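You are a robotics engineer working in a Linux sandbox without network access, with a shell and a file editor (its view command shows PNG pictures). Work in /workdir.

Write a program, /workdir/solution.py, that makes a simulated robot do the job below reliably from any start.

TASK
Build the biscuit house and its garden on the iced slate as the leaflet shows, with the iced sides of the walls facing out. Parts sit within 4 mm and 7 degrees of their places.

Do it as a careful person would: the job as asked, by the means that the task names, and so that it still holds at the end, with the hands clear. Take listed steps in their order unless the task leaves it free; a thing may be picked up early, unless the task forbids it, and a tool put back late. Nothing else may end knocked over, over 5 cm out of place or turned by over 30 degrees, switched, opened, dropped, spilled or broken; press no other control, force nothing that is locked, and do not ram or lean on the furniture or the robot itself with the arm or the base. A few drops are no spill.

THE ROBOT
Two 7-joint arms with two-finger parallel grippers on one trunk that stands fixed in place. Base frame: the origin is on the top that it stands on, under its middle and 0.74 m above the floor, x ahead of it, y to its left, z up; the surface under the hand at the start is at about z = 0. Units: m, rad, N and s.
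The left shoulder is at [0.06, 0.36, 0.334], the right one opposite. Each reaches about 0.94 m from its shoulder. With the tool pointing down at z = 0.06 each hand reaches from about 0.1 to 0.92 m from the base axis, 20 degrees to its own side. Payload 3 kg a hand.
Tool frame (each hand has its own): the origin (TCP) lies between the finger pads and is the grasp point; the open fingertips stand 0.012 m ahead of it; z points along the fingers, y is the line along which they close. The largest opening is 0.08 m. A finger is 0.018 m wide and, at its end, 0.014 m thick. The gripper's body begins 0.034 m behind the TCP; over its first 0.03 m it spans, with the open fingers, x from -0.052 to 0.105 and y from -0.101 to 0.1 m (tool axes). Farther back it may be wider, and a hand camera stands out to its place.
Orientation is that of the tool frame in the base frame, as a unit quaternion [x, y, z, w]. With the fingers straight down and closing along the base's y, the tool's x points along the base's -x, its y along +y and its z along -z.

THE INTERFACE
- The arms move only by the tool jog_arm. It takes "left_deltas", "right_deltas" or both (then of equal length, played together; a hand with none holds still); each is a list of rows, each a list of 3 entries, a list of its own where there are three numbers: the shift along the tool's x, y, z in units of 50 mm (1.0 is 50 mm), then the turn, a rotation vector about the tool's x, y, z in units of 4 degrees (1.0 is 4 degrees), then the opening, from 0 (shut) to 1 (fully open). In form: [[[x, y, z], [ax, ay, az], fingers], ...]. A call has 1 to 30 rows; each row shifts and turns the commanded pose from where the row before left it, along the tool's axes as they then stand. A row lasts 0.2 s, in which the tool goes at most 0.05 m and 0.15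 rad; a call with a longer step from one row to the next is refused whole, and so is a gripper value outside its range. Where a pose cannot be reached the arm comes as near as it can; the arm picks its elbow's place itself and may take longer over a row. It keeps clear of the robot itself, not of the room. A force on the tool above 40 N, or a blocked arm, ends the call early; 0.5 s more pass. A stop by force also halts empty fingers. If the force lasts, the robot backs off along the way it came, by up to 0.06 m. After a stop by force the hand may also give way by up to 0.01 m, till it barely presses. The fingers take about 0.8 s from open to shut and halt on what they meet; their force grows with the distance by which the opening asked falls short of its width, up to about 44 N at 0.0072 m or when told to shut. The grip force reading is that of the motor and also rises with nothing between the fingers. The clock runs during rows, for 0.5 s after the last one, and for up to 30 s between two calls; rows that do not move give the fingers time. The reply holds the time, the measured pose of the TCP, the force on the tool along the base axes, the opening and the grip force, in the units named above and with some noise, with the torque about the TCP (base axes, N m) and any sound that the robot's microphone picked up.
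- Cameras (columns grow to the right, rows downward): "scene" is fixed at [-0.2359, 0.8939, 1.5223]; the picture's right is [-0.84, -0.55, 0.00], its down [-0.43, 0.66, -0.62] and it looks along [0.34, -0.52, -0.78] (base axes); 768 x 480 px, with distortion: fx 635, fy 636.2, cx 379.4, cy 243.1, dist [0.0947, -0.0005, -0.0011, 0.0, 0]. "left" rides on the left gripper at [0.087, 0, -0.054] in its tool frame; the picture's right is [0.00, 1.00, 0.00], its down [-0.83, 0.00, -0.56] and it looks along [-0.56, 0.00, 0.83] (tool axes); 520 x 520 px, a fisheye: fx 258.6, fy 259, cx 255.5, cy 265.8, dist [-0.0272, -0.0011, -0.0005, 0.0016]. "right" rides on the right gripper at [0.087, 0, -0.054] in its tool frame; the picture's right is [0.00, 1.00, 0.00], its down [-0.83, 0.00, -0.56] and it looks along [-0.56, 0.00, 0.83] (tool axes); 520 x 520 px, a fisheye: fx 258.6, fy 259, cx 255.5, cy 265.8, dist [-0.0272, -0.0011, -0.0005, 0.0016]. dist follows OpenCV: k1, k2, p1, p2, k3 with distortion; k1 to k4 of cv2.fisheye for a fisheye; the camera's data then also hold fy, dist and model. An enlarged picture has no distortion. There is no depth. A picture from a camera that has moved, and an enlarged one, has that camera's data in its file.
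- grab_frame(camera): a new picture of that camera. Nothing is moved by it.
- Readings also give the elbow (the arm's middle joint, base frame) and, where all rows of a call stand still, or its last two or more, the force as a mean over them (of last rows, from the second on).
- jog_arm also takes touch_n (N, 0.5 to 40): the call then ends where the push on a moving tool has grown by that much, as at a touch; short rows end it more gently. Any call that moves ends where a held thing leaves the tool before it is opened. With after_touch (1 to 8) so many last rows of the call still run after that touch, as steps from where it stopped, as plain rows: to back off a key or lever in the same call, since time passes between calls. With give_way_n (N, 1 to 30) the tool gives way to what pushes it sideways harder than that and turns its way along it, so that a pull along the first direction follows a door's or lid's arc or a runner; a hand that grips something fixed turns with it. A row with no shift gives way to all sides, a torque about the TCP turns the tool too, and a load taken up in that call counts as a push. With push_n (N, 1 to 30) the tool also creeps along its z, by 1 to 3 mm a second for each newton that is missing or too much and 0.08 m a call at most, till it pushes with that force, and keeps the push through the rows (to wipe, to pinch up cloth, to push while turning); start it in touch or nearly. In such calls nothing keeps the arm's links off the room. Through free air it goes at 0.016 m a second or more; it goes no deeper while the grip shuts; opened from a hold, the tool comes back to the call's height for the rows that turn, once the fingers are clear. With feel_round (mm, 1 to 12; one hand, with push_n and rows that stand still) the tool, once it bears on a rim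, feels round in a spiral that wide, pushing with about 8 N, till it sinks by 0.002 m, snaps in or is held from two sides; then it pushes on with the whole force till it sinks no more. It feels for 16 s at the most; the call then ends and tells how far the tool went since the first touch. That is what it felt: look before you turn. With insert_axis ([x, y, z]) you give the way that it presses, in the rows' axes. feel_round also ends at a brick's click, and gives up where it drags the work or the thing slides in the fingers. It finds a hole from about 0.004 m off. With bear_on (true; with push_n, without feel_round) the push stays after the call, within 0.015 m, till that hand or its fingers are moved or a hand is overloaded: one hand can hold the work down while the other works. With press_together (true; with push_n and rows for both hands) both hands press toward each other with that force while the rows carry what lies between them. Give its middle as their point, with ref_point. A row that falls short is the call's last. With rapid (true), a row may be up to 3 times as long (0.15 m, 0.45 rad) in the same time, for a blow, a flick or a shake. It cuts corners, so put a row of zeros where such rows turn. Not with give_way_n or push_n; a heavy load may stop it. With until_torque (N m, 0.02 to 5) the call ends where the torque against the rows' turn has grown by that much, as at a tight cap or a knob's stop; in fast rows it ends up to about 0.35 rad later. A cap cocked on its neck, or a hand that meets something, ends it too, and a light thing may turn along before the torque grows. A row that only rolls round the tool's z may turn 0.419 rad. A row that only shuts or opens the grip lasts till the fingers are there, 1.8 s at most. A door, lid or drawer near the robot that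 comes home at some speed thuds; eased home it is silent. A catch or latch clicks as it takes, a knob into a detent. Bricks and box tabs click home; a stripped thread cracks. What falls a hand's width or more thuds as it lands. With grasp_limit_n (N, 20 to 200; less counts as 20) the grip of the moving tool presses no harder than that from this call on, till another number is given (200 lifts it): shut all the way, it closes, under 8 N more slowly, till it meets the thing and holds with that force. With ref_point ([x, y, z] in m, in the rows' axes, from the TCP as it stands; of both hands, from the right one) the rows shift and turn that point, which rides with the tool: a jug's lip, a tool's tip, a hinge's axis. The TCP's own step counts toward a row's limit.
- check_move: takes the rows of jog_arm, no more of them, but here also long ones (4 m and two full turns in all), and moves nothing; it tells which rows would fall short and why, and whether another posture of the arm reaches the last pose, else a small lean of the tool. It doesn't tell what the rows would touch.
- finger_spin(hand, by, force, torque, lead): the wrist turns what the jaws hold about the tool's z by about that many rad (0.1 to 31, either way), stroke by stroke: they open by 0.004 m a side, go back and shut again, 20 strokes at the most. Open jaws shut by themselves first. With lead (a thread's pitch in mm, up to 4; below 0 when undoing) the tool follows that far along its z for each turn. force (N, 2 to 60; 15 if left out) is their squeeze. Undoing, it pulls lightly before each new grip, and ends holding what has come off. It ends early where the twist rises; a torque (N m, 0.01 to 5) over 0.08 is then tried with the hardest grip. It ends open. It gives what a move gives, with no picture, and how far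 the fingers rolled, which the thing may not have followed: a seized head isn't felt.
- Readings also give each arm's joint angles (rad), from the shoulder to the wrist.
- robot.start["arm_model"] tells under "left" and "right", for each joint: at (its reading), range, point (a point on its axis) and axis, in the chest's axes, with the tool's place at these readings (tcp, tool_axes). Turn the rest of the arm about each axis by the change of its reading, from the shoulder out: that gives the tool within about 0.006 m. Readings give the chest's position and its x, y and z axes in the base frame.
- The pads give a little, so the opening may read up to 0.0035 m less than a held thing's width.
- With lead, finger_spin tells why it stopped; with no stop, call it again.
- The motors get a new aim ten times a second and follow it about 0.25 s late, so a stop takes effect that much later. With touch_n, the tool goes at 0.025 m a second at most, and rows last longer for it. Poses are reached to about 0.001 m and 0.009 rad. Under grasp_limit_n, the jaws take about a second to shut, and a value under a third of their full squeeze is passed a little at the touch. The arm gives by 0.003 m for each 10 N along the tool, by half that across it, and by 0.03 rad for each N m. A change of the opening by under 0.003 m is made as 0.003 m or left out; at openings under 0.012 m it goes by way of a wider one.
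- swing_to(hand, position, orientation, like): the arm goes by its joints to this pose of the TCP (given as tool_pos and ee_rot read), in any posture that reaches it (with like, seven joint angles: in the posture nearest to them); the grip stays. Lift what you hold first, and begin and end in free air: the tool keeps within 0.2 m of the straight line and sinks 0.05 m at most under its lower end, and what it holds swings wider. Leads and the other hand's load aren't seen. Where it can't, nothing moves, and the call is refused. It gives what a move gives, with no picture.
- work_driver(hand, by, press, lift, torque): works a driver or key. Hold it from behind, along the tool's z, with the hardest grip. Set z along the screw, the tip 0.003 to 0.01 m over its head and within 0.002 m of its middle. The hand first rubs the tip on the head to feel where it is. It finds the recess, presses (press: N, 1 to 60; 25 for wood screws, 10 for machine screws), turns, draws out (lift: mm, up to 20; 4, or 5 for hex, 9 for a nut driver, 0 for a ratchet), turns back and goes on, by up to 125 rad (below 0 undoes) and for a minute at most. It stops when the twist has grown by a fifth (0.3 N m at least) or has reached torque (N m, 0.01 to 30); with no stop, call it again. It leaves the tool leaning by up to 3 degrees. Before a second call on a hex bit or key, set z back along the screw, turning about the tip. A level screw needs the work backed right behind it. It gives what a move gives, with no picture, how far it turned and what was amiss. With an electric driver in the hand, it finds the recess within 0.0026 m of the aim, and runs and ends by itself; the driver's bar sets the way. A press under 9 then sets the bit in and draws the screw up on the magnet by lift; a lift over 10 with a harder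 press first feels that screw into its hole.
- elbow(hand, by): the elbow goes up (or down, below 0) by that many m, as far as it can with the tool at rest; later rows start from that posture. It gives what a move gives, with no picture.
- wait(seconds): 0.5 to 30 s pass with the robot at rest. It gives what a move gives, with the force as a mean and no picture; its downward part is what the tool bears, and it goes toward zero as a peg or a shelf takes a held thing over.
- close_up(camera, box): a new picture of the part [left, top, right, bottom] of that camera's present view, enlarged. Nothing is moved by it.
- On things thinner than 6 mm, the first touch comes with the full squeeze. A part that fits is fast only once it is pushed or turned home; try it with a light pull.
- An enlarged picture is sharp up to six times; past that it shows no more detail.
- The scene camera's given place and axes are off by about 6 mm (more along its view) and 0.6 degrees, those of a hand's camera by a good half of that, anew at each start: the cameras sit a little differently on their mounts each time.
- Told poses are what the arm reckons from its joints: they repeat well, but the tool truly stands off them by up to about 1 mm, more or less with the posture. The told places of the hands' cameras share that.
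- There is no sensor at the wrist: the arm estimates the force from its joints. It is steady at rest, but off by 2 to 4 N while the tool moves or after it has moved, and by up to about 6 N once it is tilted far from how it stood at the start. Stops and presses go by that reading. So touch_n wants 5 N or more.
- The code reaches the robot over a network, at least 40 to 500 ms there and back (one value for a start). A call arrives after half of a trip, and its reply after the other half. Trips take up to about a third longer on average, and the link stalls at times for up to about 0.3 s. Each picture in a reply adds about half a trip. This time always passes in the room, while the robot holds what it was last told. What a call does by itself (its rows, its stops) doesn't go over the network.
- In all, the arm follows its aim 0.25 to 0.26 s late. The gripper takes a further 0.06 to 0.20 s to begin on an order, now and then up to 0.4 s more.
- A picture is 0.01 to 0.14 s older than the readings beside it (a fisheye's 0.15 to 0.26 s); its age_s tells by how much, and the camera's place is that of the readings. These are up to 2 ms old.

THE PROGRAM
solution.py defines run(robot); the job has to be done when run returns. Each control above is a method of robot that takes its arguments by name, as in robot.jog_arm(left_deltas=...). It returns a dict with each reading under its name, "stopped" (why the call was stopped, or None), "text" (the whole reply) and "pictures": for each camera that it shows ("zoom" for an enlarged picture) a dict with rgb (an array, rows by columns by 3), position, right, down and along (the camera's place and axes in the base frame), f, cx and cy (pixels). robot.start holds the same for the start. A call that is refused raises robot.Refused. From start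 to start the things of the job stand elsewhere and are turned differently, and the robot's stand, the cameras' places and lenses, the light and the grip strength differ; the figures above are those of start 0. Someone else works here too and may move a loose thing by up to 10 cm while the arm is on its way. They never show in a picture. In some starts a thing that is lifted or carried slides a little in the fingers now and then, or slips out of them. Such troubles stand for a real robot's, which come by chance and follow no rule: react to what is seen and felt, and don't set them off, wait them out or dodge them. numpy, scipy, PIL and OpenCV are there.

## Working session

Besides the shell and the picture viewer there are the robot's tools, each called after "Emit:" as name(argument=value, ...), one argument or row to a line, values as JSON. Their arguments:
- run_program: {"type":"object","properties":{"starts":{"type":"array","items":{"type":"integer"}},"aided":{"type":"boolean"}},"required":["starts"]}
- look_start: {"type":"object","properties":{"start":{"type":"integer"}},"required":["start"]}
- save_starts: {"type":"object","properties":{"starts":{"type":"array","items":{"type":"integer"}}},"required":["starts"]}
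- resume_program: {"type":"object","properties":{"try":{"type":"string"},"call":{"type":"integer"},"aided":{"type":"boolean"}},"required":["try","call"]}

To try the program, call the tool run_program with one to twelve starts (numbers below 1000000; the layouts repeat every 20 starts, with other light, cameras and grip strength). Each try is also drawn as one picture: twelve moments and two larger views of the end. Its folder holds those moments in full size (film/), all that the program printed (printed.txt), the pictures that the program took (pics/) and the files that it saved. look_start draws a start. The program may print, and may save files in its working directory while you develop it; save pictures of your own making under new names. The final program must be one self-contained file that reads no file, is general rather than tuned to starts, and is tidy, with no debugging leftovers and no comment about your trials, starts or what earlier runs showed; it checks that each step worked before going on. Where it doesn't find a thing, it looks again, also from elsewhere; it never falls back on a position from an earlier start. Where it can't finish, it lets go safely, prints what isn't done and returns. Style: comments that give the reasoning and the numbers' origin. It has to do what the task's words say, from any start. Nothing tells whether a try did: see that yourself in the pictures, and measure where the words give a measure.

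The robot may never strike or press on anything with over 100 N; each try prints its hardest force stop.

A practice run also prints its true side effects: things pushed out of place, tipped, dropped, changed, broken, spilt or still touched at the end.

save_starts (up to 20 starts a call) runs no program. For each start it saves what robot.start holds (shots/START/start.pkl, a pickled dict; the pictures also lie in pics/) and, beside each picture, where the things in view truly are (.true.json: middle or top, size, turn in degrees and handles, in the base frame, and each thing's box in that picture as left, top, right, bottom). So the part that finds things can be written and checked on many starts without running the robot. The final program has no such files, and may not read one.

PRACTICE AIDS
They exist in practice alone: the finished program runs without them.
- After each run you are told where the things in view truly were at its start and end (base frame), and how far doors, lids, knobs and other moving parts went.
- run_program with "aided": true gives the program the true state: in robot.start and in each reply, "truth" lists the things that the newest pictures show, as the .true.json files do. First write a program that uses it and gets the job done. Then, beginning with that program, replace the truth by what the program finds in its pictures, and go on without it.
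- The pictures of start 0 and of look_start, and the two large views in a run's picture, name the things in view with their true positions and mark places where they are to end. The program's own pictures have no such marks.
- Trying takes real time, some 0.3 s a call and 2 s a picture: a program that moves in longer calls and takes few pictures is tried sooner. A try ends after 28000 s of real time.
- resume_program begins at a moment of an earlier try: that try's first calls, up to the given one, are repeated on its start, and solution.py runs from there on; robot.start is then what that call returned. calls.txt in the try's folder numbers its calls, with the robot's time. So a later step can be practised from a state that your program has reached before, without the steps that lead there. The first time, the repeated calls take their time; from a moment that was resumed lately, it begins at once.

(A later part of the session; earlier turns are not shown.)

```bash
cd /workdir && cat src/c_kin.py src/d_view.py src/e_arm.py
```

```text
# ---------------------------------------------------------------- the arms' kinematics

# Link vectors with all joints at zero, from robot.start["arm_model"]; the left arm counts its
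# joints 1, 3, 5 and 7 the other way round.
UPPER_ARM, FOREARM, WRIST = np.array([[0.0825, 0, 0.316], [-0.0825, 0, 0.384], [-0.088, 0, 0.207]])
SENSE = {"left": np.array([-1, 1, -1, 1, -1, 1, -1.0]), "right": np.ones(7)}
# Spheres round the links: (frame, x, y, z, radius). Frames: 0 base, 1 shoulder, 2 upper arm,
# 3 elbow, 4 forearm (from the wrist), 5 wrist.
LINK_SPHERES = np.array([
    (0, 0, 0, -0.28, 0.085), (0, -0.07, 0, -0.28, 0.08), (0, 0, 0, -0.18, 0.065), (0, 0, 0, -0.09, 0.072),
    (1, 0, 0.07, 0, 0.06), (1, 0, -0.07, 0, 0.06),
    (2, 0, 0, 0.09, 0.07), (2, 0, 0, 0.17, 0.063), (2, 0.02, 0, 0.25, 0.065),
    (3, 0, 0.055, 0, 0.058), (3, 0, -0.055, 0, 0.058),
    (4, 0, 0, -0.29, 0.062), (4, 0, 0, -0.21, 0.062), (4, 0, 0.035, -0.11, 0.06), (4, 0, -0.035, -0.11, 0.06),
    (4, 0, 0.07, 0, 0.055), (4, 0, -0.07, 0, 0.055),
    (5, 0, 0, 0, 0.056), (5, -0.088, 0, -0.02, 0.052), (5, -0.088, 0, 0.05, 0.048)])
RADII = LINK_SPHERES[:, 4]
TRUNK_LINKS, FOREARM_LINKS, WRIST_LINKS, MOVING_LINKS = slice(0, 9), slice(11, 13), slice(15, 20), slice(4, 20)
# The robot's camera mast between the arms, from pictures: its foot, a plate, its pole and its head.
MAST = union([post(0.05, (0, 0.09)), box((-0.105, 0.07), 0.024, (0.088, 0.104)), post(0.03, (0, 0.9)),
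              box(0.12, 0.12, (0.82, 1.1))])


def spin(axis, angles):
    """A rotation matrix about this axis for each angle."""
    cross = np.cross(np.eye(3), axis)
    angles = np.reshape(angles, (-1, 1, 1))
    return np.eye(3) + np.sin(angles) * cross + (1 - np.cos(angles)) * (cross @ cross)


class Kinematics:
    def __init__(self, hand, start):
        model = start["arm_model"][hand]
        self.sense = SENSE[hand]
        self.low, self.high = np.transpose(model["range"])
        self.shoulder = np.add(model["point"][0], start["chest position"])

    def frames(self, joints):
        """For one posture in each row: the links' frames as (turn, origin), then the tool's."""
        q = (np.atleast_2d(joints) * self.sense).T
        R1 = spin(Z, q[0])
        R3 = R1 @ spin(Y, q[1]) @ spin(Z, q[2])
        R4 = R3 @ spin(Y, q[3])
        R5 = R4 @ spin(Z, q[4])
        R6 = R5 @ spin(Y, q[5])
        elbow = self.shoulder + R3 @ UPPER_ARM
        wrist = elbow + R4 @ FOREARM
        return [(spin(Z, 0 * q[0]), self.shoulder), (R1, self.shoulder), (R3, self.shoulder),
                (R3, elbow), (R5, wrist), (R6, wrist), (R6 @ spin(Z, q[6]), wrist + R6 @ WRIST)]

    def forward(self, joints):
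        """Tool poses and the centres of the link spheres, for one posture in each row."""
        *links, (turns, origins) = self.frames(joints)
        tools = np.tile(np.eye(4), (len(turns), 1, 1))
        tools[:, :3, :3], tools[:, :3, 3] = turns, origins
        return tools, np.stack([links[int(s[0])][0] @ s[1:4] + links[int(s[0])][1] for s in LINK_SPHERES], 1)

    def follow(self, starts, poses):
        """The postures every 0.06 m on straight moves through these poses, one row for each start
        that gets through well clear of the joints' stops."""
        chains = starts[:, None]
        for start, end in zip(poses, poses[1:]):
            length, angle = apart(start, end)
            for share in np.linspace(0, 1, int(max(length / 0.06, angle / 0.3)) + 2)[1:]:
                joints, arrived = self.reach(chains[:, -1], blend(start, end, share))
                chains = np.concatenate([chains, joints[:, None]], 1)[arrived & (self.slack(joints) > 0.07)]
        return chains

    def reach(self, joints, T):
        """Takes these postures to a pose nearby with the least motion of the joints, as the robot's
        own moves do; also tells which of them arrive."""
        for _ in range(5):
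            frames = self.frames(joints)
            R, tcp = frames[-1]
            error = np.c_[T[:3, 3] - tcp, np.cross(R, T[:3, :3], axis=-2).sum(2) / 2]
            if (np.abs(error) < 0.001).all():
                break
            # The joints turn about z and y of their frames by turns.
            axes = np.stack([frame[0][:, :, 2 - i % 2] for i, frame in enumerate(frames)], 1) * self.sense[:, None]
            rates = np.dstack([np.cross(axes, np.stack([tcp - frame[1] for frame in frames], 1)), axes])
            step = (rates @ np.linalg.solve(np.swapaxes(rates, 1, 2) @ rates + 1e-5 * np.eye(6), error[..., None]))[..., 0]
            joints = joints + step / np.maximum(1, norm(step, axis=1, keepdims=True) / 0.25)
        return joints, np.abs(error).max(1) < 0.001

    def postures(self, T, steps=140):
        """All postures that reach T. With joint 7 sampled, the other six follow in closed form:
        the wrist's distance gives joint 4, its direction in the hand 5 and 6, the rest 1 to 3."""
        q7 = np.linspace(self.low[6], self.high[6], steps) * self.sense[6]
        R6 = T[:3, :3] @ spin(Z, -q7)
        wrist = T[:3, 3] - R6 @ WRIST - self.shoulder
        cosine = ((wrist ** 2).sum(1) - UPPER_ARM @ UPPER_ARM - FOREARM @ FOREARM) \
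            / (2 * norm(UPPER_ARM) * norm(FOREARM))
        q4 = np.arccos(np.clip(cosine, -1, 1)) + math.atan2(UPPER_ARM[0], UPPER_ARM[2]) \
            - math.atan2(FOREARM[0], FOREARM[2])
        in_forearm = -(UPPER_ARM @ spin(Y, q4) + FOREARM)
        in_hand = -np.einsum("ni,nij->nj", wrist, R6)
        sine = -in_hand[:, 1] / in_forearm[:, 0]
        solvable = (np.abs(cosine) < 1) & (np.abs(sine) < 1)
        first = np.arcsin(np.clip(sine, -1, 1))
        found = []
        for q5 in (first, np.copysign(pi, first) - first):
            q6 = np.arctan2(in_forearm[:, 0] * np.cos(q5), in_forearm[:, 2]) \
                - np.arctan2(in_hand[:, 0], in_hand[:, 2])
            q6 = (q6 + pi / 2) % (2 * pi) - pi / 2
            R3 = R6 @ spin(Y, -q6) @ spin(Z, -q5) @ spin(Y, -q4)
            for s in (1, -1):
                found.append(np.stack([np.arctan2(s * R3[:, 1, 2], s * R3[:, 0, 2]),
                                       s * np.arccos(np.clip(R3[:, 2, 2], -1, 1)),
                                       np.arctan2(s * R3[:, 2, 1], -s * R3[:, 2, 0]),
                                       q4, q5, q6, q7], 1)[solvable])
        found = np.concatenate(found) * self.sense
        return found[self.slack(found) > 0]

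    def slack(self, joints):
        """How far each posture is from the nearest joint stop."""
        return np.minimum(joints - self.low, self.high - joints).min(-1)

    def self_clearance(self, tools, spheres):
        """How far hand and wrist stay from the same arm's column, upper arm and forearm."""
        skin = COARSE_BODY_SKIN @ np.swapaxes(tools[:, :3, :3], 1, 2) + tools[:, None, :3, 3]
        return np.min([gap_between(skin, 0.0, spheres[:, TRUNK_LINKS], RADII[TRUNK_LINKS]),
                       gap_between(skin, 0.0, spheres[:, FOREARM_LINKS], RADII[FOREARM_LINKS]),
                       gap_between(spheres[:, WRIST_LINKS], RADII[WRIST_LINKS, None],
                                   spheres[:, TRUNK_LINKS], RADII[TRUNK_LINKS])], 0)


def gap_between(a, radii_a, b, radii_b):
    """The least gap between two sets of spheres, for each posture."""
    square = (a ** 2).sum(-1)[..., None] + (b ** 2).sum(-1)[..., None, :] - 2 * a @ np.swapaxes(b, -1, -2)
    return (np.sqrt(np.maximum(square, 0)) - radii_a - radii_b).min((-1, -2))


# ---------------------------------------------------------------- pictures

IMAGE_CIRCLE = 270      # px; the fisheye's picture is black beyond about 285
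FISHEYE_OFFSET = (-0.4, -0.13)      # px; by this much it differs from its own enlargements

# Colours with the icing taken as white: log(R/G), log(G/B) and log(G), then the spread of each.
# They were measured on the parts and the bench under several lights, and hardly differ between those.
COLOURS = {"biscuit": ((0.44, 0.49, -0.8), (0.06, 0.08, 0.5)),
           "wafer": ((0.22, 0.47, -0.4), (0.05, 0.05, 0.4)),
           "chocolate": ((0.28, 0.14, -1.4), (0.085, 0.095, 0.35)),
           "green": ((-0.22, 0.67, -0.7), (0.08, 0.16, 0.6)),
           "meringue": ((0.08, 0.53, -0.4), (0.04, 0.09, 0.5)),
           "sugar": ((0.02, 0.04, -0.3), (0.07, 0.06, 0.45)),
           "red": ((1.0, -0.02, -1.2), (0.3, 0.12, 0.6)),
           "board": ((0.155, 0.28, -0.5), (0.035, 0.04, 0.5)),
           "table": ((0.24, 0.33, -0.6), (0.035, 0.045, 0.5))}


class Lens:
    """A hand camera's projection: the fisheye, or the plain pinhole of an enlarged picture."""

    def __init__(self, picture):
        self.focal = np.array([picture["f"], picture.get("fy", picture["f"])])
        self.centre = np.array([picture["cx"], picture["cy"]])
        self.size = np.array(picture["rgb"].shape[1::-1])
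        self.bend = None
        if picture.get("model") == "fisheye":
            self.bend = np.r_[picture["dist"][::-1], 1]
            self.centre += FISHEYE_OFFSET

    def project(self, local):
        if self.bend is None:
            return self.centre + self.focal * local[..., :2] / np.maximum(local[..., 2:], 1e-3)
        side = norm(local[..., :2], axis=-1, keepdims=True) + 1e-12
        angle = np.arctan2(side, local[..., 2:])
        return self.centre + self.focal * local[..., :2] * angle * np.polyval(self.bend, angle ** 2) / side

    def rays(self, pixels):
        flat = (pixels - self.centre) / self.focal
        if self.bend is None:
            return unit(np.concatenate([flat, np.ones_like(flat[..., :1])], -1))
        angle = bent = norm(flat, axis=-1, keepdims=True)
        for _ in range(5):
            angle = bent / np.polyval(self.bend, angle ** 2)
        return np.concatenate([unit(flat) * np.sin(angle), np.cos(angle)], -1)

    def covers(self, pixels, margin=2):
        inside = ((pixels > margin) & (pixels < self.size - 1 - margin)).all(-1)
        return inside if self.bend is None else inside & (norm(pixels - self.centre, axis=-1) < IMAGE_CIRCLE)


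def camera_pose(picture):
    T = shift(*picture["position"])
    T[:3, :3] = Rotation.from_matrix(np.c_[picture["right"], picture["down"], picture["along"]]).as_matrix()
    return T


def sample(image, pixels):
    """The image at these pixels, interpolated. (OpenCV takes 32767 points a row at most.)"""
    flat = np.float32(pixels).reshape(-1, 2)
    rows = np.resize(flat, (len(flat) // 4096 + 1, 4096, 2))
    values = cv2.remap(image, rows, None, cv2.INTER_LINEAR, borderMode=cv2.BORDER_REPLICATE)
    return values.reshape(-1, *image.shape[2:])[:len(flat)].reshape(pixels.shape[:-1] + image.shape[2:])


class View:
    """A picture with its camera, and the robot's own bodies as they stood when it was taken."""

    def __init__(self, picture, eye, robot_bodies):
        self.rgb, self.lens, self.eye, self.robot_bodies = picture["rgb"], Lens(picture), eye, robot_bodies
        self.told = camera_pose(picture)
        self.tool = self.told @ inv(eye.mount)

    @property
    def camera(self):
        return self.told @ self.eye.correction

    @property
    def position(self):
        return self.camera[:3, 3]

    def open_pixels(self):
        """1 where the picture shows the room, 0 where the robot is in the way."""
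        coarse = np.stack(np.meshgrid(*(np.arange(2.5, n, 6) for n in self.lens.size)), -1)
        rays = self.lens.rays(coarse.reshape(-1, 2)) @ self.camera[:3, :3].T
        ends = self.position + rays * np.minimum(1, self.position[2] / np.maximum(-rays[:, 2:], 1e-3))
        hidden = self.robot_bodies.hide(self.position, ends, 0.002).reshape(coarse.shape[:2])
        return np.float32(np.kron(~hidden, np.ones((6, 6))))

    def colour_odds(self):
        """For each colour, how likely each pixel is to be of it rather than of any other."""
        smooth = cv2.GaussianBlur(np.float32(self.rgb), (0, 0), 0.7)
        r, g, b = cv2.split(np.log((smooth + 2) / self.eye.white))
        tints = cv2.merge([r - g, g - b, g])
        burnt = smooth[..., [0, 1, 1]] > 249       # there the true numbers may be any amount higher
        density = {}
        for name, (mean, spread) in COLOURS.items():
            off = (tints - np.float32(mean)) / np.float32(spread)
            off[burnt & (off < 0)] *= 0.3
            density[name] = np.exp(-0.5 * np.einsum("ijk,ijk->ij", off, off)) / np.float32(np.prod(spread))
        total = sum(density.values()) + 15      # the rest: a colour that is none of these
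        yellow = density["wafer"] + density["meringue"]
        for name in ("wafer", "meringue"):      # only their red tells these two apart
            density[name] = np.where(burnt[..., 0], yellow, density[name])
        return {name: np.uint8(255 * d / total) for name, d in density.items()}

    def likeness(self, colours):
        return sum(np.float32(self.colour_odds[name]) for name in colours.split()) / 255

    def project(self, points):
        camera = self.camera
        return self.lens.project((points - camera[:3, 3]) @ camera[:3, :3])

    def is_open(self, pixels):
        return self.lens.covers(pixels) & (sample(self.open_pixels, pixels) > 0.5)

    def pixel_size(self, point):
        """What one pixel measures at that point."""
        return norm(point - self.position) / self.lens.focal[0]

    def sees(self, points, solids=Solids()):
        return self.lens.covers(self.project(points)) & ~(self.robot_bodies + solids).hide(self.position, points)


class Eye:
    """A hand camera: where it is said to sit on the tool, and what calibration adds to that."""

    def __init__(self, picture, tool):
        self.lens, self.mount = Lens(picture), inv(tool) @ camera_pose(picture)
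        self.correction = np.eye(4)
        self.white = np.ones(3, np.float32)

    def box_round(self, points, tool):
        """The square of the fisheye's picture that holds these points; 90 px is the sharpest."""
        pixels = self.lens.project(apply(inv(tool @ self.mount @ self.correction), points))
        low, high = pixels.min(0), pixels.max(0)
        half = np.clip((high - low).max() / 2 + 4, 45, self.lens.size.min() / 2)
        middle = np.clip((low + high) / 2, half, self.lens.size - half)
        return [int(v) for v in np.r_[middle - half, middle + half]]

# ---------------------------------------------------------------- the robot's controls

ROW_SHIFT, ROW_TURN = 0.05, radians(4)      # the units of jog_arm's rows
FAST, SLOW, CREEP = 0.03, 0.004, 0.001      # m per row of 0.2 s
GUARD = 7.0         # N; the force reading wanders by up to 4 N while the arm moves
GRIP_FORCE = 20     # N; the lowest limit there is, as everything here is food
NO_LIMIT = 200      # only without a limit do the jaws go straight to the opening asked
FIRM = 4.0          # N; under this, the motor's reading does not tell whether something is held


class Arm:
    """One arm's state and its moves. Moves are made relative to the measured pose, which takes
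    out the offset of about 1 mm between the commanded pose and the reached one."""

    def __init__(self, hand, robot, arms):
        self.hand, self.robot, self.arms = hand, robot, arms
        self.kinematics = Kinematics(hand, robot.start)
        self.side = np.sign(self.kinematics.shoulder[1])
        self.read(robot.start)
        self.eye = Eye(robot.start["pictures"][hand], self.pose)
        self.opening = min(self.gap, MAX_GAP)
        self.load = None        # the part in the fingers
        self.grasp = None       # the tool's pose in that part's frame
        self.hold = None        # the fingers' gap and force when they took it

    @property
    def other(self):
        return self.arms[OTHER[self.hand]]

    def read(self, reply):
        if self.hand + "_tool_pos" in reply:
            self.pose = shift(*reply[self.hand + "_tool_pos"])
            self.pose[:3, :3] = Rotation.from_quat(reply[self.hand + "_ee_rot"]).as_matrix()
            self.joints = np.array(reply[self.hand + "_joint angles"], float)
            self.gap = float(reply[self.hand + "_finger_gap"])
            self.squeeze = float(reply[self.hand + "_finger_force"])

    def call(self, control, **arguments):
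        reply = getattr(self.robot, control)(**arguments)
        for arm in self.arms.values():
            arm.read(reply)
        for arm in self.arms.values():
            if arm.load and (arm.is_slack() or "left the tool" in (reply.get("stopped") or "")):
                arm.lose()
        return reply

    def is_slack(self):
        """Whether the fingers have lost their hold. A star that turns in them gets thinner, but not by half."""
        gap, squeeze = self.hold
        return self.gap < gap / 2 or squeeze > FIRM and self.squeeze < FIRM / 5

    def lose(self):
        name, self.load = self.load.kind.name, None
        raise Trouble("the %s slipped out of the fingers" % name)

    def bodies(self, joints=None):
        """Hand and links as solids; a link's sphere becomes a cube a little smaller than it."""
        tools, spheres = self.kinematics.forward(self.joints if joints is None else joints)
        links = Solids([shift(*c) for c in spheres[0]], np.outer(0.9 * RADII, np.ones(3)), 0 * RADII)
        return (HAND_BODY + fingers(self.gap)).at(tools[0]) + links

    def rows(self, poses, pace):
        """Rows along straight pieces through these poses; a turn counts with a lever of 0.1 m."""
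        rows, last = [], self.pose
        for start, end in zip([self.pose] + poses, poses):
            length, angle = apart(start, end)
            count = math.ceil(max(length / pace, angle / min(10 * pace, 0.14), 1e-6))
            for i in range(1, count + 1):
                pose = blend(start, end, i / count)
                step, last = inv(last) @ pose, pose
                rows.append([(step[:3, 3] / ROW_SHIFT).tolist(), (rotvec_of(step) / ROW_TURN).tolist(),
                             self.opening / MAX_GAP])
        return rows

    def move(self, *poses, pace=FAST, guard=None):
        """Goes through the poses; tells whether it got to the last one without being stopped."""
        rows = self.rows(list(poses), pace)
        options = {"touch_n": guard} if guard else {}
        for first in range(0, len(rows), 30):
            reply = self.call("jog_arm", **{self.hand + "_deltas": rows[first:first + 30]}, **options)
            if reply["stopped"]:
                note("stopped", self.hand, reply["stopped"], np.round(self.pose[:3, 3] - poses[-1][:3, 3], 4))
                if "on something" in reply["stopped"]:
                    raise Trouble("the %s arm leant on something" % self.hand)
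                return False
        length, angle = apart(self.pose, poses[-1])
        return length < 0.006 and angle < radians(3)

    def settle(self, pose, within=0.0004):
        """Removes what is left of the error. The joints stick and slip by about 0.3 mm, so a whole
        correction would overshoot."""
        for _ in range(3):
            if is_within(apart(self.pose, pose), (within, radians(0.35))):
                break
            self.move(blend(self.pose, pose, 0.7), pace=SLOW)

    def feel_in(self):
        """Presses a jammed part down in a spiral of 2 mm, until it finds its slot and is home."""
        still = [[0, 0, 0], [0, 0, 0], self.opening / MAX_GAP]
        reply = self.call("jog_arm", **{self.hand + "_deltas": [still] * 2}, push_n=6, feel_round=2,
                          insert_axis=(-self.pose[2, :3]).tolist())
        note("  felt", reply["text"].splitlines()[-2:])

    def swing(self, joints):
        """Goes to a posture by the joints; gives False if the robot finds no way there."""
        pose, before = self.kinematics.forward(joints)[0][0], self.joints
        try:
            reply = self.call("swing_to", hand=self.hand, position=pose[:3, 3].tolist(), like=joints.tolist(),
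                              orientation=Rotation.from_matrix(pose[:3, :3]).as_quat().tolist())
        except self.robot.Refused as refusal:
            note("refused", refusal, self.hand, self.joints, joints, self.other.joints)
            return False
        if reply["stopped"]:
            back = np.clip(before - self.joints, -0.08, 0.08)
            self.move(self.kinematics.forward(self.joints + back)[0][0])
            raise Trouble("the %s arm was stopped on its way" % self.hand)
        return True

    def rest(self):
        """Arm and fingers still creep by up to 1 mm for half a second after a move."""
        self.call("wait", seconds=0.5)

    def set_fingers(self, opening):
        self.opening = float(np.clip(opening, 0, MAX_GAP))
        still = [[0, 0, 0], [0, 0, 0], self.opening / MAX_GAP]
        self.call("jog_arm", **{self.hand + "_deltas": [still] * 4}, grasp_limit_n=NO_LIMIT if opening else GRIP_FORCE)

    def set_exactly(self, opening):
        """Sets a small opening to about 0.2 mm, in free air. The jaws move by whole millimetres, but
        a stroke of over 40 mm ends anywhere within half a millimetre, so that is repeated until it
        suits. The gap reads in steps of up to 0.4 mm, so it is read at several openings."""
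        for i in range(40):
            self.set_fingers(MAX_GAP - 0.001 * (i % 5))
            misses = []
            for wider in (0.004, 0.011, 0.007, 0):
                self.set_fingers(opening + wider)
                misses.append(self.gap - self.opening)
                if abs(np.mean(misses)) > 0.00006 + 0.00001 * i + 0.00025 / len(misses):
                    break
            else:
                note("  exact", i, np.round(1000 * np.array(misses), 2))
                return

    def pinch(self, openings):
        """Closes the fingers to each of these openings in turn; they make no steps under 3 mm."""
        for opening in openings:
            if self.opening < opening + 0.003:
                self.set_fingers(self.opening + 0.003)
            self.set_fingers(opening)
            note("  pinch", opening, self.gap, self.squeeze)

    def open_wide(self):
        """Takes the fingers out of the middle of the camera's picture."""
        if self.opening < MAX_GAP:
            self.set_fingers(MAX_GAP)

    def snap(self, points=None):
        """A picture, enlarged to these points unless they fill most of the fisheye anyway."""
        box = None if points is None else self.eye.box_round(points, self.pose)
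        if box is None or box[2] - box[0] > 360:
            picture = self.call("grab_frame", camera=self.hand)["pictures"][self.hand]
        else:
            picture = self.call("close_up", camera=self.hand, box=box)["pictures"]["zoom"]
        own_hand = (PALM + fingers(self.gap)).at(self.pose)
        return View(picture, self.eye, own_hand + self.bodies().beyond(self.pose[:3, 3], 0.25) + MAST
                    + self.other.bodies())
```

```bash
cd /workdir && cat src/g_parts.py
```

```text
# ---------------------------------------------------------------- measuring a part

def outline(kind, pose, view):
    """Points, tangents and outward directions of the part's outline in this view, in its own frame."""
    mesh = kind.mesh
    sight = apply(inv(pose), view.position) - mesh.points
    rim = ((mesh.normals_a * sight).sum(1) > 0) != ((mesh.normals_b * sight).sum(1) > 0)
    return mesh.points[rim], mesh.tangents[rim], (mesh.normals_a + mesh.normals_b)[rim]


def silhouette(kind, pose, view):
    mask = np.zeros(view.rgb.shape[:2], np.uint8)
    corners = view.project(apply(pose, np.concatenate(kind.mesh.faces)))
    corners = np.int32(16 * np.clip(corners, -2000, 2000))
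    for face in np.split(corners, np.cumsum([len(f) for f in kind.mesh.faces])[:-1]):
        cv2.fillPoly(mask, [face], 1, shift=4)
    return mask


def match_part(kind, pose, view, reach, solids):
    """Looks for the part's outline within `reach` (m): steps in colour that have its colour inside.
    On a roof it also looks for the piping: bright lines about 2 mm wide."""
    points, tangents, outward = outline(kind, pose, view)
    rim, R, size = len(points), pose[:3, :3].T, view.pixel_size(apply(pose, kind.middle))
    reach = max(1.5, reach / size)
    layers = [np.float32(view.rgb), view.likeness(kind.colours)]
    if kind is ROOF and unit(view.position - pose[:3, 3]) @ pose[:3, 2] > 0.2:
        points, tangents = np.r_[points, ROOF_PIPING[0]], np.r_[tangents, ROOF_PIPING[1]]
        outward = np.r_[outward, np.cross(ROOF_PIPING[1], Z)]
        fine, broad = (cv2.GaussianBlur(layers[0][..., 2], (0, 0), max(0.5, 0.0005 / size) * k) for k in (1, 3))
        layers.append(fine - broad)
    pixels, normals, offsets, values = profiles(view, np.dstack(layers), apply(pose, points), tangents @ R,
                                                outward @ R, reach)
    own = cv2.blur(values[..., 3], (3, 1))
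    inside, outside = np.roll(own, 5, 1), np.roll(own, -5, 1)
    strength = norm(slope(values[..., :3]), axis=2) * inside * (1 - 0.8 * outside) / 2
    strength[rim:] = values[rim:, :, -1] / 3
    seen = view.sees(apply(pose, points), solids)
    seen[:rim] &= sample(silhouette(kind, pose, view), pixels + 2 * normals)[:rim] == 0
    return Matches(view, pose, points[seen], pixels[seen], normals[seen], offsets, strength[seen], reach)


def refine(kind, pose, views, spreads, solids, frame=None):
    """Fits the part's outline in all views; gives its pose and how well they agree with it.
    `spreads` are the shifts and turns to be expected in `frame` (by default at the part's middle)."""
    frame = pose @ shift(*kind.middle) if frame is None else frame
    in_frame, spreads = inv(frame) @ pose, np.array(spreads)
    six = best_guess([match_part(kind, pose, view, 0.007, solids) for view in views],
                     lambda six: [frame @ nudge(six) @ in_frame] * len(views), spreads)
    for reach in (0.002, 0.0013, 0.001):
        matches = [match_part(kind, frame @ nudge(six) @ in_frame, view, reach, solids) for view in views]
        six = solve(lambda six: np.concatenate([softened(m.misses(frame @ nudge(six) @ in_frame)) for m in matches]),
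                    spreads, six)
    pose = frame @ nudge(six) @ in_frame
    return pose, agreement(matches, pose)


def search(kind, poses, shifts, views, solids):
    """Tries each pose at each shift. Gives the best score and pose; a score of 1 means the part's
    colour all along the inside of its outline and nowhere outside."""
    scores, counts = np.zeros((len(poses), len(shifts))), np.zeros((len(poses), 1))
    for view in views:
        middle = apply(poses[0], kind.middle)
        size = view.pixel_size(middle)
        image = cv2.GaussianBlur(view.likeness(kind.colours), (0, 0), max(0.7, 0.001 / size))
        moves = (view.project(middle + shifts) - view.project(middle))[:, None]
        for i, pose in enumerate(poses):
            edge = outline(kind, pose, view)
            points, tangents, outward = (a[::len(a) // 50 + 1] @ pose[:3, :3].T for a in edge)
            pixels, normals = edge_normals(view, points + pose[:3, 3], tangents, outward)
            seen = view.is_open(pixels) & ~solids.hide(view.position, points + pose[:3, 3])
            pixels, across = pixels[seen] + moves, max(1.5, 0.002 / size) * normals[seen]
            scores[i] += (sample(image, pixels - across) - sample(image, pixels + across)).sum(1)
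            counts[i] += seen.sum()
    scores /= np.maximum(counts, 20)
    i, j = np.unravel_index(scores.argmax(), scores.shape)
    return scores[i, j], shift(*shifts[j]) @ poses[i]


def lattice(*axes):
    return np.stack(np.meshgrid(*axes), -1).reshape(-1, 3)


def disc(middle, radius):
    return middle + radius * np.array([X, Y, -X, -Y])


def steps(half, step):
    return np.arange(-half, half + step / 2, step)


def quality(kind, pose, agreed, views, solids):
    """0.4 to 0.7 for a part where it is, under 0.3 for any other fit."""
    return agreed * search(kind, [pose], np.zeros((1, 3)), views, solids)[0]


# ---------------------------------------------------------------- finding things on the bench

def evidence(views, colours, height, known=()):
    """How well all views agree that these colours lie at this height over each spot of the bench.
    A view counts by the number of its pixels there, and not where it shows a known part."""
    total = weights = 0.0
    for view in views:
        unexplained = 1 - sum((silhouette(part.kind, part.pose, view) for part in known), np.uint8(0)).clip(0, 1)
        image = np.dstack(np.broadcast_arrays(view.likeness(colours), np.float32(unexplained)))
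        values, seen = from_above(view, image, height)
        weight = seen * values[..., 1] * (view.lens.focal[0] / ((BENCH - view.position) ** 2).sum(2)) ** 2
        total, weights = total + weight * np.log(0.15 + 0.85 * values[..., 0]), weights + weight
    return np.where(weights > 1, (np.exp(total / np.maximum(weights, 1)) - 0.15) / 0.85, 0)


def likely_spots(kind, image, area, count):
    """The poses at which the part's footprint fits that evidence best."""
    def pattern(x, y):
        distance = kind.solids.distance(np.dstack([x, y, 0 * x + kind.slice]))
        inside, ring = distance < 0.0005, (distance > 0.004) & (distance < 0.010)
        return inside / inside.sum() - ring / ring.sum()

    turns = [0.0] if len(kind.turns) > 2 else np.radians(np.arange(0, 180, 4))
    scores, yaws = match_pattern(image, pattern, turns, kind.radius + 0.012)
    scores[~area], spots = 0, []
    while len(spots) < count and scores.max() > 0.1:
        spots.append(best_spot(scores, yaws))
        scores[kind.solids.at(spots[-1]).distance(BENCH + kind.slice * Z) < 0.012] = 0
    return spots


def slightly_turned(kind, pose):
    degrees = ([0, -15, 15, 30] if kind in STARS else [0, -15, 15] if kind is TIP
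               else [0] if kind.is_round else [0, -3, 3, -6, 6])
    return [pose @ turn(radians(angle) * Z) for angle in degrees]


def stances_at(kind, spot, at_step):
    """The ways the part may rest at a spot, as lists of poses: upright first; then, for a loose
    part, lying on its side or (a star) leaning on a board's edge."""
    upright = slightly_turned(kind, raised(spot, kind.rest))
    if not kind.is_loose or kind in STARS and not at_step:
        return [upright]
    if kind.is_round:
        lying = shift(z=kind.mesh.points[:, 0].max()) @ ALONG_X @ shift(*-kind.middle)
        return [upright, [spot @ turn(yaw * Z) @ lying for yaw in around(12)]]
    leaning = [spot @ turn(a * Z) @ shift(z=0.005) @ turn(0.35 * Y) @ turn(-a * Z) for a in around(6)]
    return [upright, [pose for lean in leaning for pose in slightly_turned(kind, lean)]]


def examine(kind, stances, views, solids):
    """The best fit of this kind of part near any of these stances, as (quality, pose)."""
    middle = apply(stances[0][0], kind.slice * Z)
    views = sorted((v for v in views if v.sees(middle[None])[0]), key=lambda v: v.pixel_size(middle))[:5]
    solids = solids.near(middle, 0.15)
    shifts = lattice(steps(0.009, 0.003), steps(0.009, 0.003), [0])
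    best = 0.0, stances[0][0]
    for rank, poses in enumerate(stances if views else []):
        score, pose = search(kind, poses, shifts, views, solids + kind.rack.at(poses[0]))
        for _ in range(0 if kind.is_loose else 2):      # a long part's spot may be far off along it
            score, pose = search(kind, slightly_turned(kind, pose), shifts, views, solids + kind.rack.at(pose))
        if score > max(0.12, 0.8 * best[0]):
            lift, tilt = (0.0005, 0.02) if pose[2, 2] > 0.999 else (0.005, 0.2)
            pose, agreed = refine(kind, pose, views, [0.005, 0.005, lift, tilt, tilt, 0.1], solids + kind.rack.at(pose))
            rating = quality(kind, pose, agreed, views, solids + kind.rack.at(pose)) * (0.9 if rank else 1)
            best = max(best, (rating, pose), key=lambda fit: fit[0])
    return best


def decoration(part, views, solids):
    """The shares of icing and of red on a biscuit's front (first row) and back."""
    x, z = np.meshgrid(steps(0.03, 0.001), np.arange(0.014, 0.046, 0.001))
    shares = []
    for side in (-1, 1):
        points = apply(part.pose, np.c_[x.ravel(), np.full(x.size, side * 0.004), z.ravel()])
        totals = np.array([0, 0, 100.0])
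        for view in views:
            facing = unit(view.position - part.middle) @ part.pose[:3, 1] * side
            if facing > 0.15:
                pixels = view.project(points[view.sees(points, solids)])
                weight = facing * (0.001 / view.pixel_size(part.middle)) ** 2
                totals += weight * np.array([sample(view.likeness("sugar"), pixels).sum(),
                                             sample(view.likeness("red"), pixels).sum(), len(pixels)])
        shares.append(totals[:2] / totals[2])
    return np.array(shares)


def find_boards(views):
    """The two boards that the parts come on, by their paler wood."""
    def pattern(x, y):
        inside = within(x, y, BOARD_HALF) & ~within(x, y, BOARD_HALF, -0.015)
        band = within(x, y, BOARD_HALF, 0.015) & ~within(x, y, BOARD_HALF)
        return inside / inside.sum() - band / band.sum()

    paler = evidence(views, "board", BOARD_TOP) - evidence(views, "table", BOARD_TOP)
    scores, yaws = match_pattern(paler, pattern, np.radians(np.arange(0, 180, 1.5)), 0.215)
    return [best_spot(np.where(side * BENCH[..., 1] > 0, scores, -1), yaws) for side in (1, -1)]


def find_table_edges(views, boards):
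    """The y at which the table's wood ends, going outwards from the left and from the right board."""
    xs, ys = BENCH[:, 0, 0], BENCH[0, :, 1]
    is_wood = np.median(evidence(views, "table board wafer biscuit", 0.0)[(0.15 < xs) & (xs < 0.5)], 0) > 0.25
    return [side * np.min(side * ys[~is_wood & (side * (ys - board[1, 3]) > BOARD_HALF[1] + 0.03)], initial=0.66)
            for side, board in zip((1, -1), boards)]


# ---------------------------------------------------------------- what stands where

class Part:
    def __init__(self, kind, pose):
        self.kind, self.pose = kind, pose
        self.place = None       # set once it sits at its place on the slate

    @property
    def middle(self):
        return apply(self.pose, self.kind.middle)

    @property
    def solids(self):
        return self.kind.solids.at(self.pose)

    @property
    def is_upright(self):
        return self.pose[2, 2] > math.cos(radians(4))


def furniture(far, right):
    """The fixed things round the bench, measured from the boards' far edge and the table's right one."""
    return union([
        box((-1, 1), (-1, -0.009), (0, 0.109)), box((-1, 1), (-1, -0.07), (0, 0.28)),     # counter, things on it
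        box((0.20, 1), (-1, 0.17), (0, 2)),                                               # wall
        box((0, 1), (-1, 0), (0.54, 2)), box((0.06, 1), (-1, -0.05), (0.42, 2)),          # shelves, brackets
        box((0.045, 0.25), (0.10, 0.32), (0, 0.045)),                                     # cloth
        box((0.010, 0.25), (0.32, 0.62), (0, 0.085)),                                     # basket
        box((0, 0.1), (0.62, 1.07), (0, 0.305)).at(shift(0.035) @ turn(radians(31) * Y))  # leaflet
    ]).at(shift(far, right))


class Scene:
    """All that is known to stand on and round the bench."""

    def __init__(self, arms):
        # The arms' columns are 0.085 in radius, and the robot keeps its hands 0.025 away from them.
        self.columns = MAST + union(post(0.108, (0, 0.4)).at(shift(*arm.kinematics.shoulder[:2])) for arm in arms)
        self.slate, self.boards, self.racks, self.parts = None, [], Solids(), []
        self.dead_ends = []     # the poses that an arm has failed to reach, each with that arm
        self.area = np.ones(BENCH.shape[:2], bool)
        # Until the bench has been seen, the hands stay high and away from its far side and its right.
        self.room = union([box((0, 1.2), 1.2, (-0.1, 0.13)), box((0.58, 1.2), 1.2, (0, 0.27)),
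                           box(1.2, (-1.2, -0.54), (0, 0.28)), box((0.65, 1.2), (-1.2, -0.30), (0, 2)),
                           box((0.45, 1.2), (-1.2, -0.50), (0.54, 2))])

    def read_bench(self, views):
        self.boards = find_boards(views)
        left, right = find_table_edges(views, self.boards)
        self.room = furniture(max(board[0, 3] for board in self.boards) + BOARD_HALF[0], right)
        self.area = ((self.room + self.columns.grown(-0.02)).distance(BENCH + 0.02 * Z) > 0) & (BENCH[..., 1] < left)
        self.room += box(1.2, 1.2, (-0.1, 0))

    def set_slate(self, pose):
        """What is built moves with the slate."""
        for part in self.parts:
            if part.place:
                part.pose = pose @ inv(self.slate) @ part.pose
        self.slate = pose

    def solids(self, without=None):
        """Everything but the part in a hand and the one given."""
        return union([self.room, self.racks] + [box(*BOARD_HALF, (0, BOARD_TOP)).at(b) for b in self.boards]
                     + ([] if self.slate is None else [SLATE_SOLIDS.at(self.slate)]) + [self.part_solids(without)])

    def part_solids(self, without=None):
        return union(part.solids for part in self.parts if part is not without)

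    def trunk(self):
        """The stick, once it stands in its socket."""
        return next((part for part in self.parts if part.place and part.kind is STICK), None)

    def floor(self, points):
        """The height of table, board or icing under a point, or under each of several."""
        tops = [(board, BOARD_HALF, BOARD_TOP) for board in self.boards] + [(self.slate, ICING_HALF, ICING_TOP)]
        return np.max([top * within(*apply(inv(pose), points).T[:2], half) for pose, half, top in tops], 0)

    def lay(self, part, pose):
        """Takes a measured pose. A tilt of a few degrees is noise or play in a rack, and so are a few
        millimetres between it and the floor. A round part that lies gets a level y axis, to be
        gripped along it."""
        part.pose, kind = pose, part.kind
        if part.is_upright:
            part.pose = planar(*part.middle, yaw_of(pose)) @ shift(*-kind.middle)
        elif kind.is_round:
            part.pose = pose @ turn(math.atan2(pose[2, 1], pose[2, 0]) * Z)
        points = apply(part.pose, kind.mesh.points)
        over = (points[:, 2] - np.minimum(self.floor(points), self.floor(part.middle))).min()
        for height in (0.0, kind.rest):
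            if abs(over - height) < 0.003:
                part.pose = raised(part.pose, height - over)
                break

    def free_spots(self, part):
        """Level spots on the bench with the most room round them, where both hands work at ease."""
        solids, spots = self.solids(without=part), []
        for point in lattice(np.arange(0.27, 0.47, 0.02), np.arange(-0.42, 0.43, 0.02), [0.0]):
            floors = {self.floor(p) for p in disc(point, part.kind.radius + 0.015)}
            point[2] = max(floors)
            low, high = solids.above(point[2] + 0.002).distance(point + np.outer([0.004, 0.06], Z))
            if len(floors) == 1 and point[2] < ICING_TOP and low > part.kind.radius + 0.015:
                spots.append((min(low, 0.07) + min(high, 0.15), tuple(point)))
        best = []
        for _, point in sorted(spots, reverse=True):
            if all(math.dist(point, other) > 0.07 for other in best):
                best.append(point)
        return best

    def likely_stances(self, kinds, views):
        """Where the colours seen on the bench suggest these parts, as (kind, stances)."""
        maps = {}
        for kind in dict.fromkeys(kinds):
            key = kind.colours, kind.slice + kind.rest + (BOARD_TOP / 2 if kind.is_loose else BOARD_TOP)
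            if key not in maps:
                maps[key] = evidence(views, *key, [p for p in self.parts if p.kind.colours == kind.colours])
            # Any dark speck resembles the thin stick, while nothing else is as green as a star.
            count = sum(k.colours == kind.colours for k in kinds) + (15 if kind is STICK else 1 if kind in STARS else 3)
            for spot in likely_spots(kind, maps[key], self.area, count):
                at_step = len({self.floor(p) for p in disc(spot[:3, 3], kind.radius + 0.006)}) > 1
                yield kind, stances_at(kind, raised(spot, self.floor(spot[:3, 3])), at_step)

    def find(self, kinds, candidates, views, least):
        """Adds as many of these parts as it finds with at least this quality; a kind may come twice.
        The best fits choose first, so that no wall is taken for a piece of a gable, nor a small
        star for a large one."""
        taken = self.part_solids()
        fits = [(*examine(kind, stances, views, taken), kind) for kind, stances in candidates if kind in kinds]
        found, missing = [], list(kinds)
        for rating, pose, kind in sorted(fits, key=lambda fit: -fit[0]):
            part = Part(kind, pose)
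            is_new = kind in missing and self.part_solids(self.trunk()).distance(part.middle) > 0.003
            note("fit", kind.name, round(rating, 2), pose[:3, 3].round(4), is_new and rating > least)
            if is_new and rating > least:
                self.lay(part, pose)
                found.append(part)
                missing.remove(kind)
                self.parts.append(part)
                if self.floor(part.middle) == BOARD_TOP and part.is_upright:
                    self.racks += kind.rack.at(part.pose)
        return found
```

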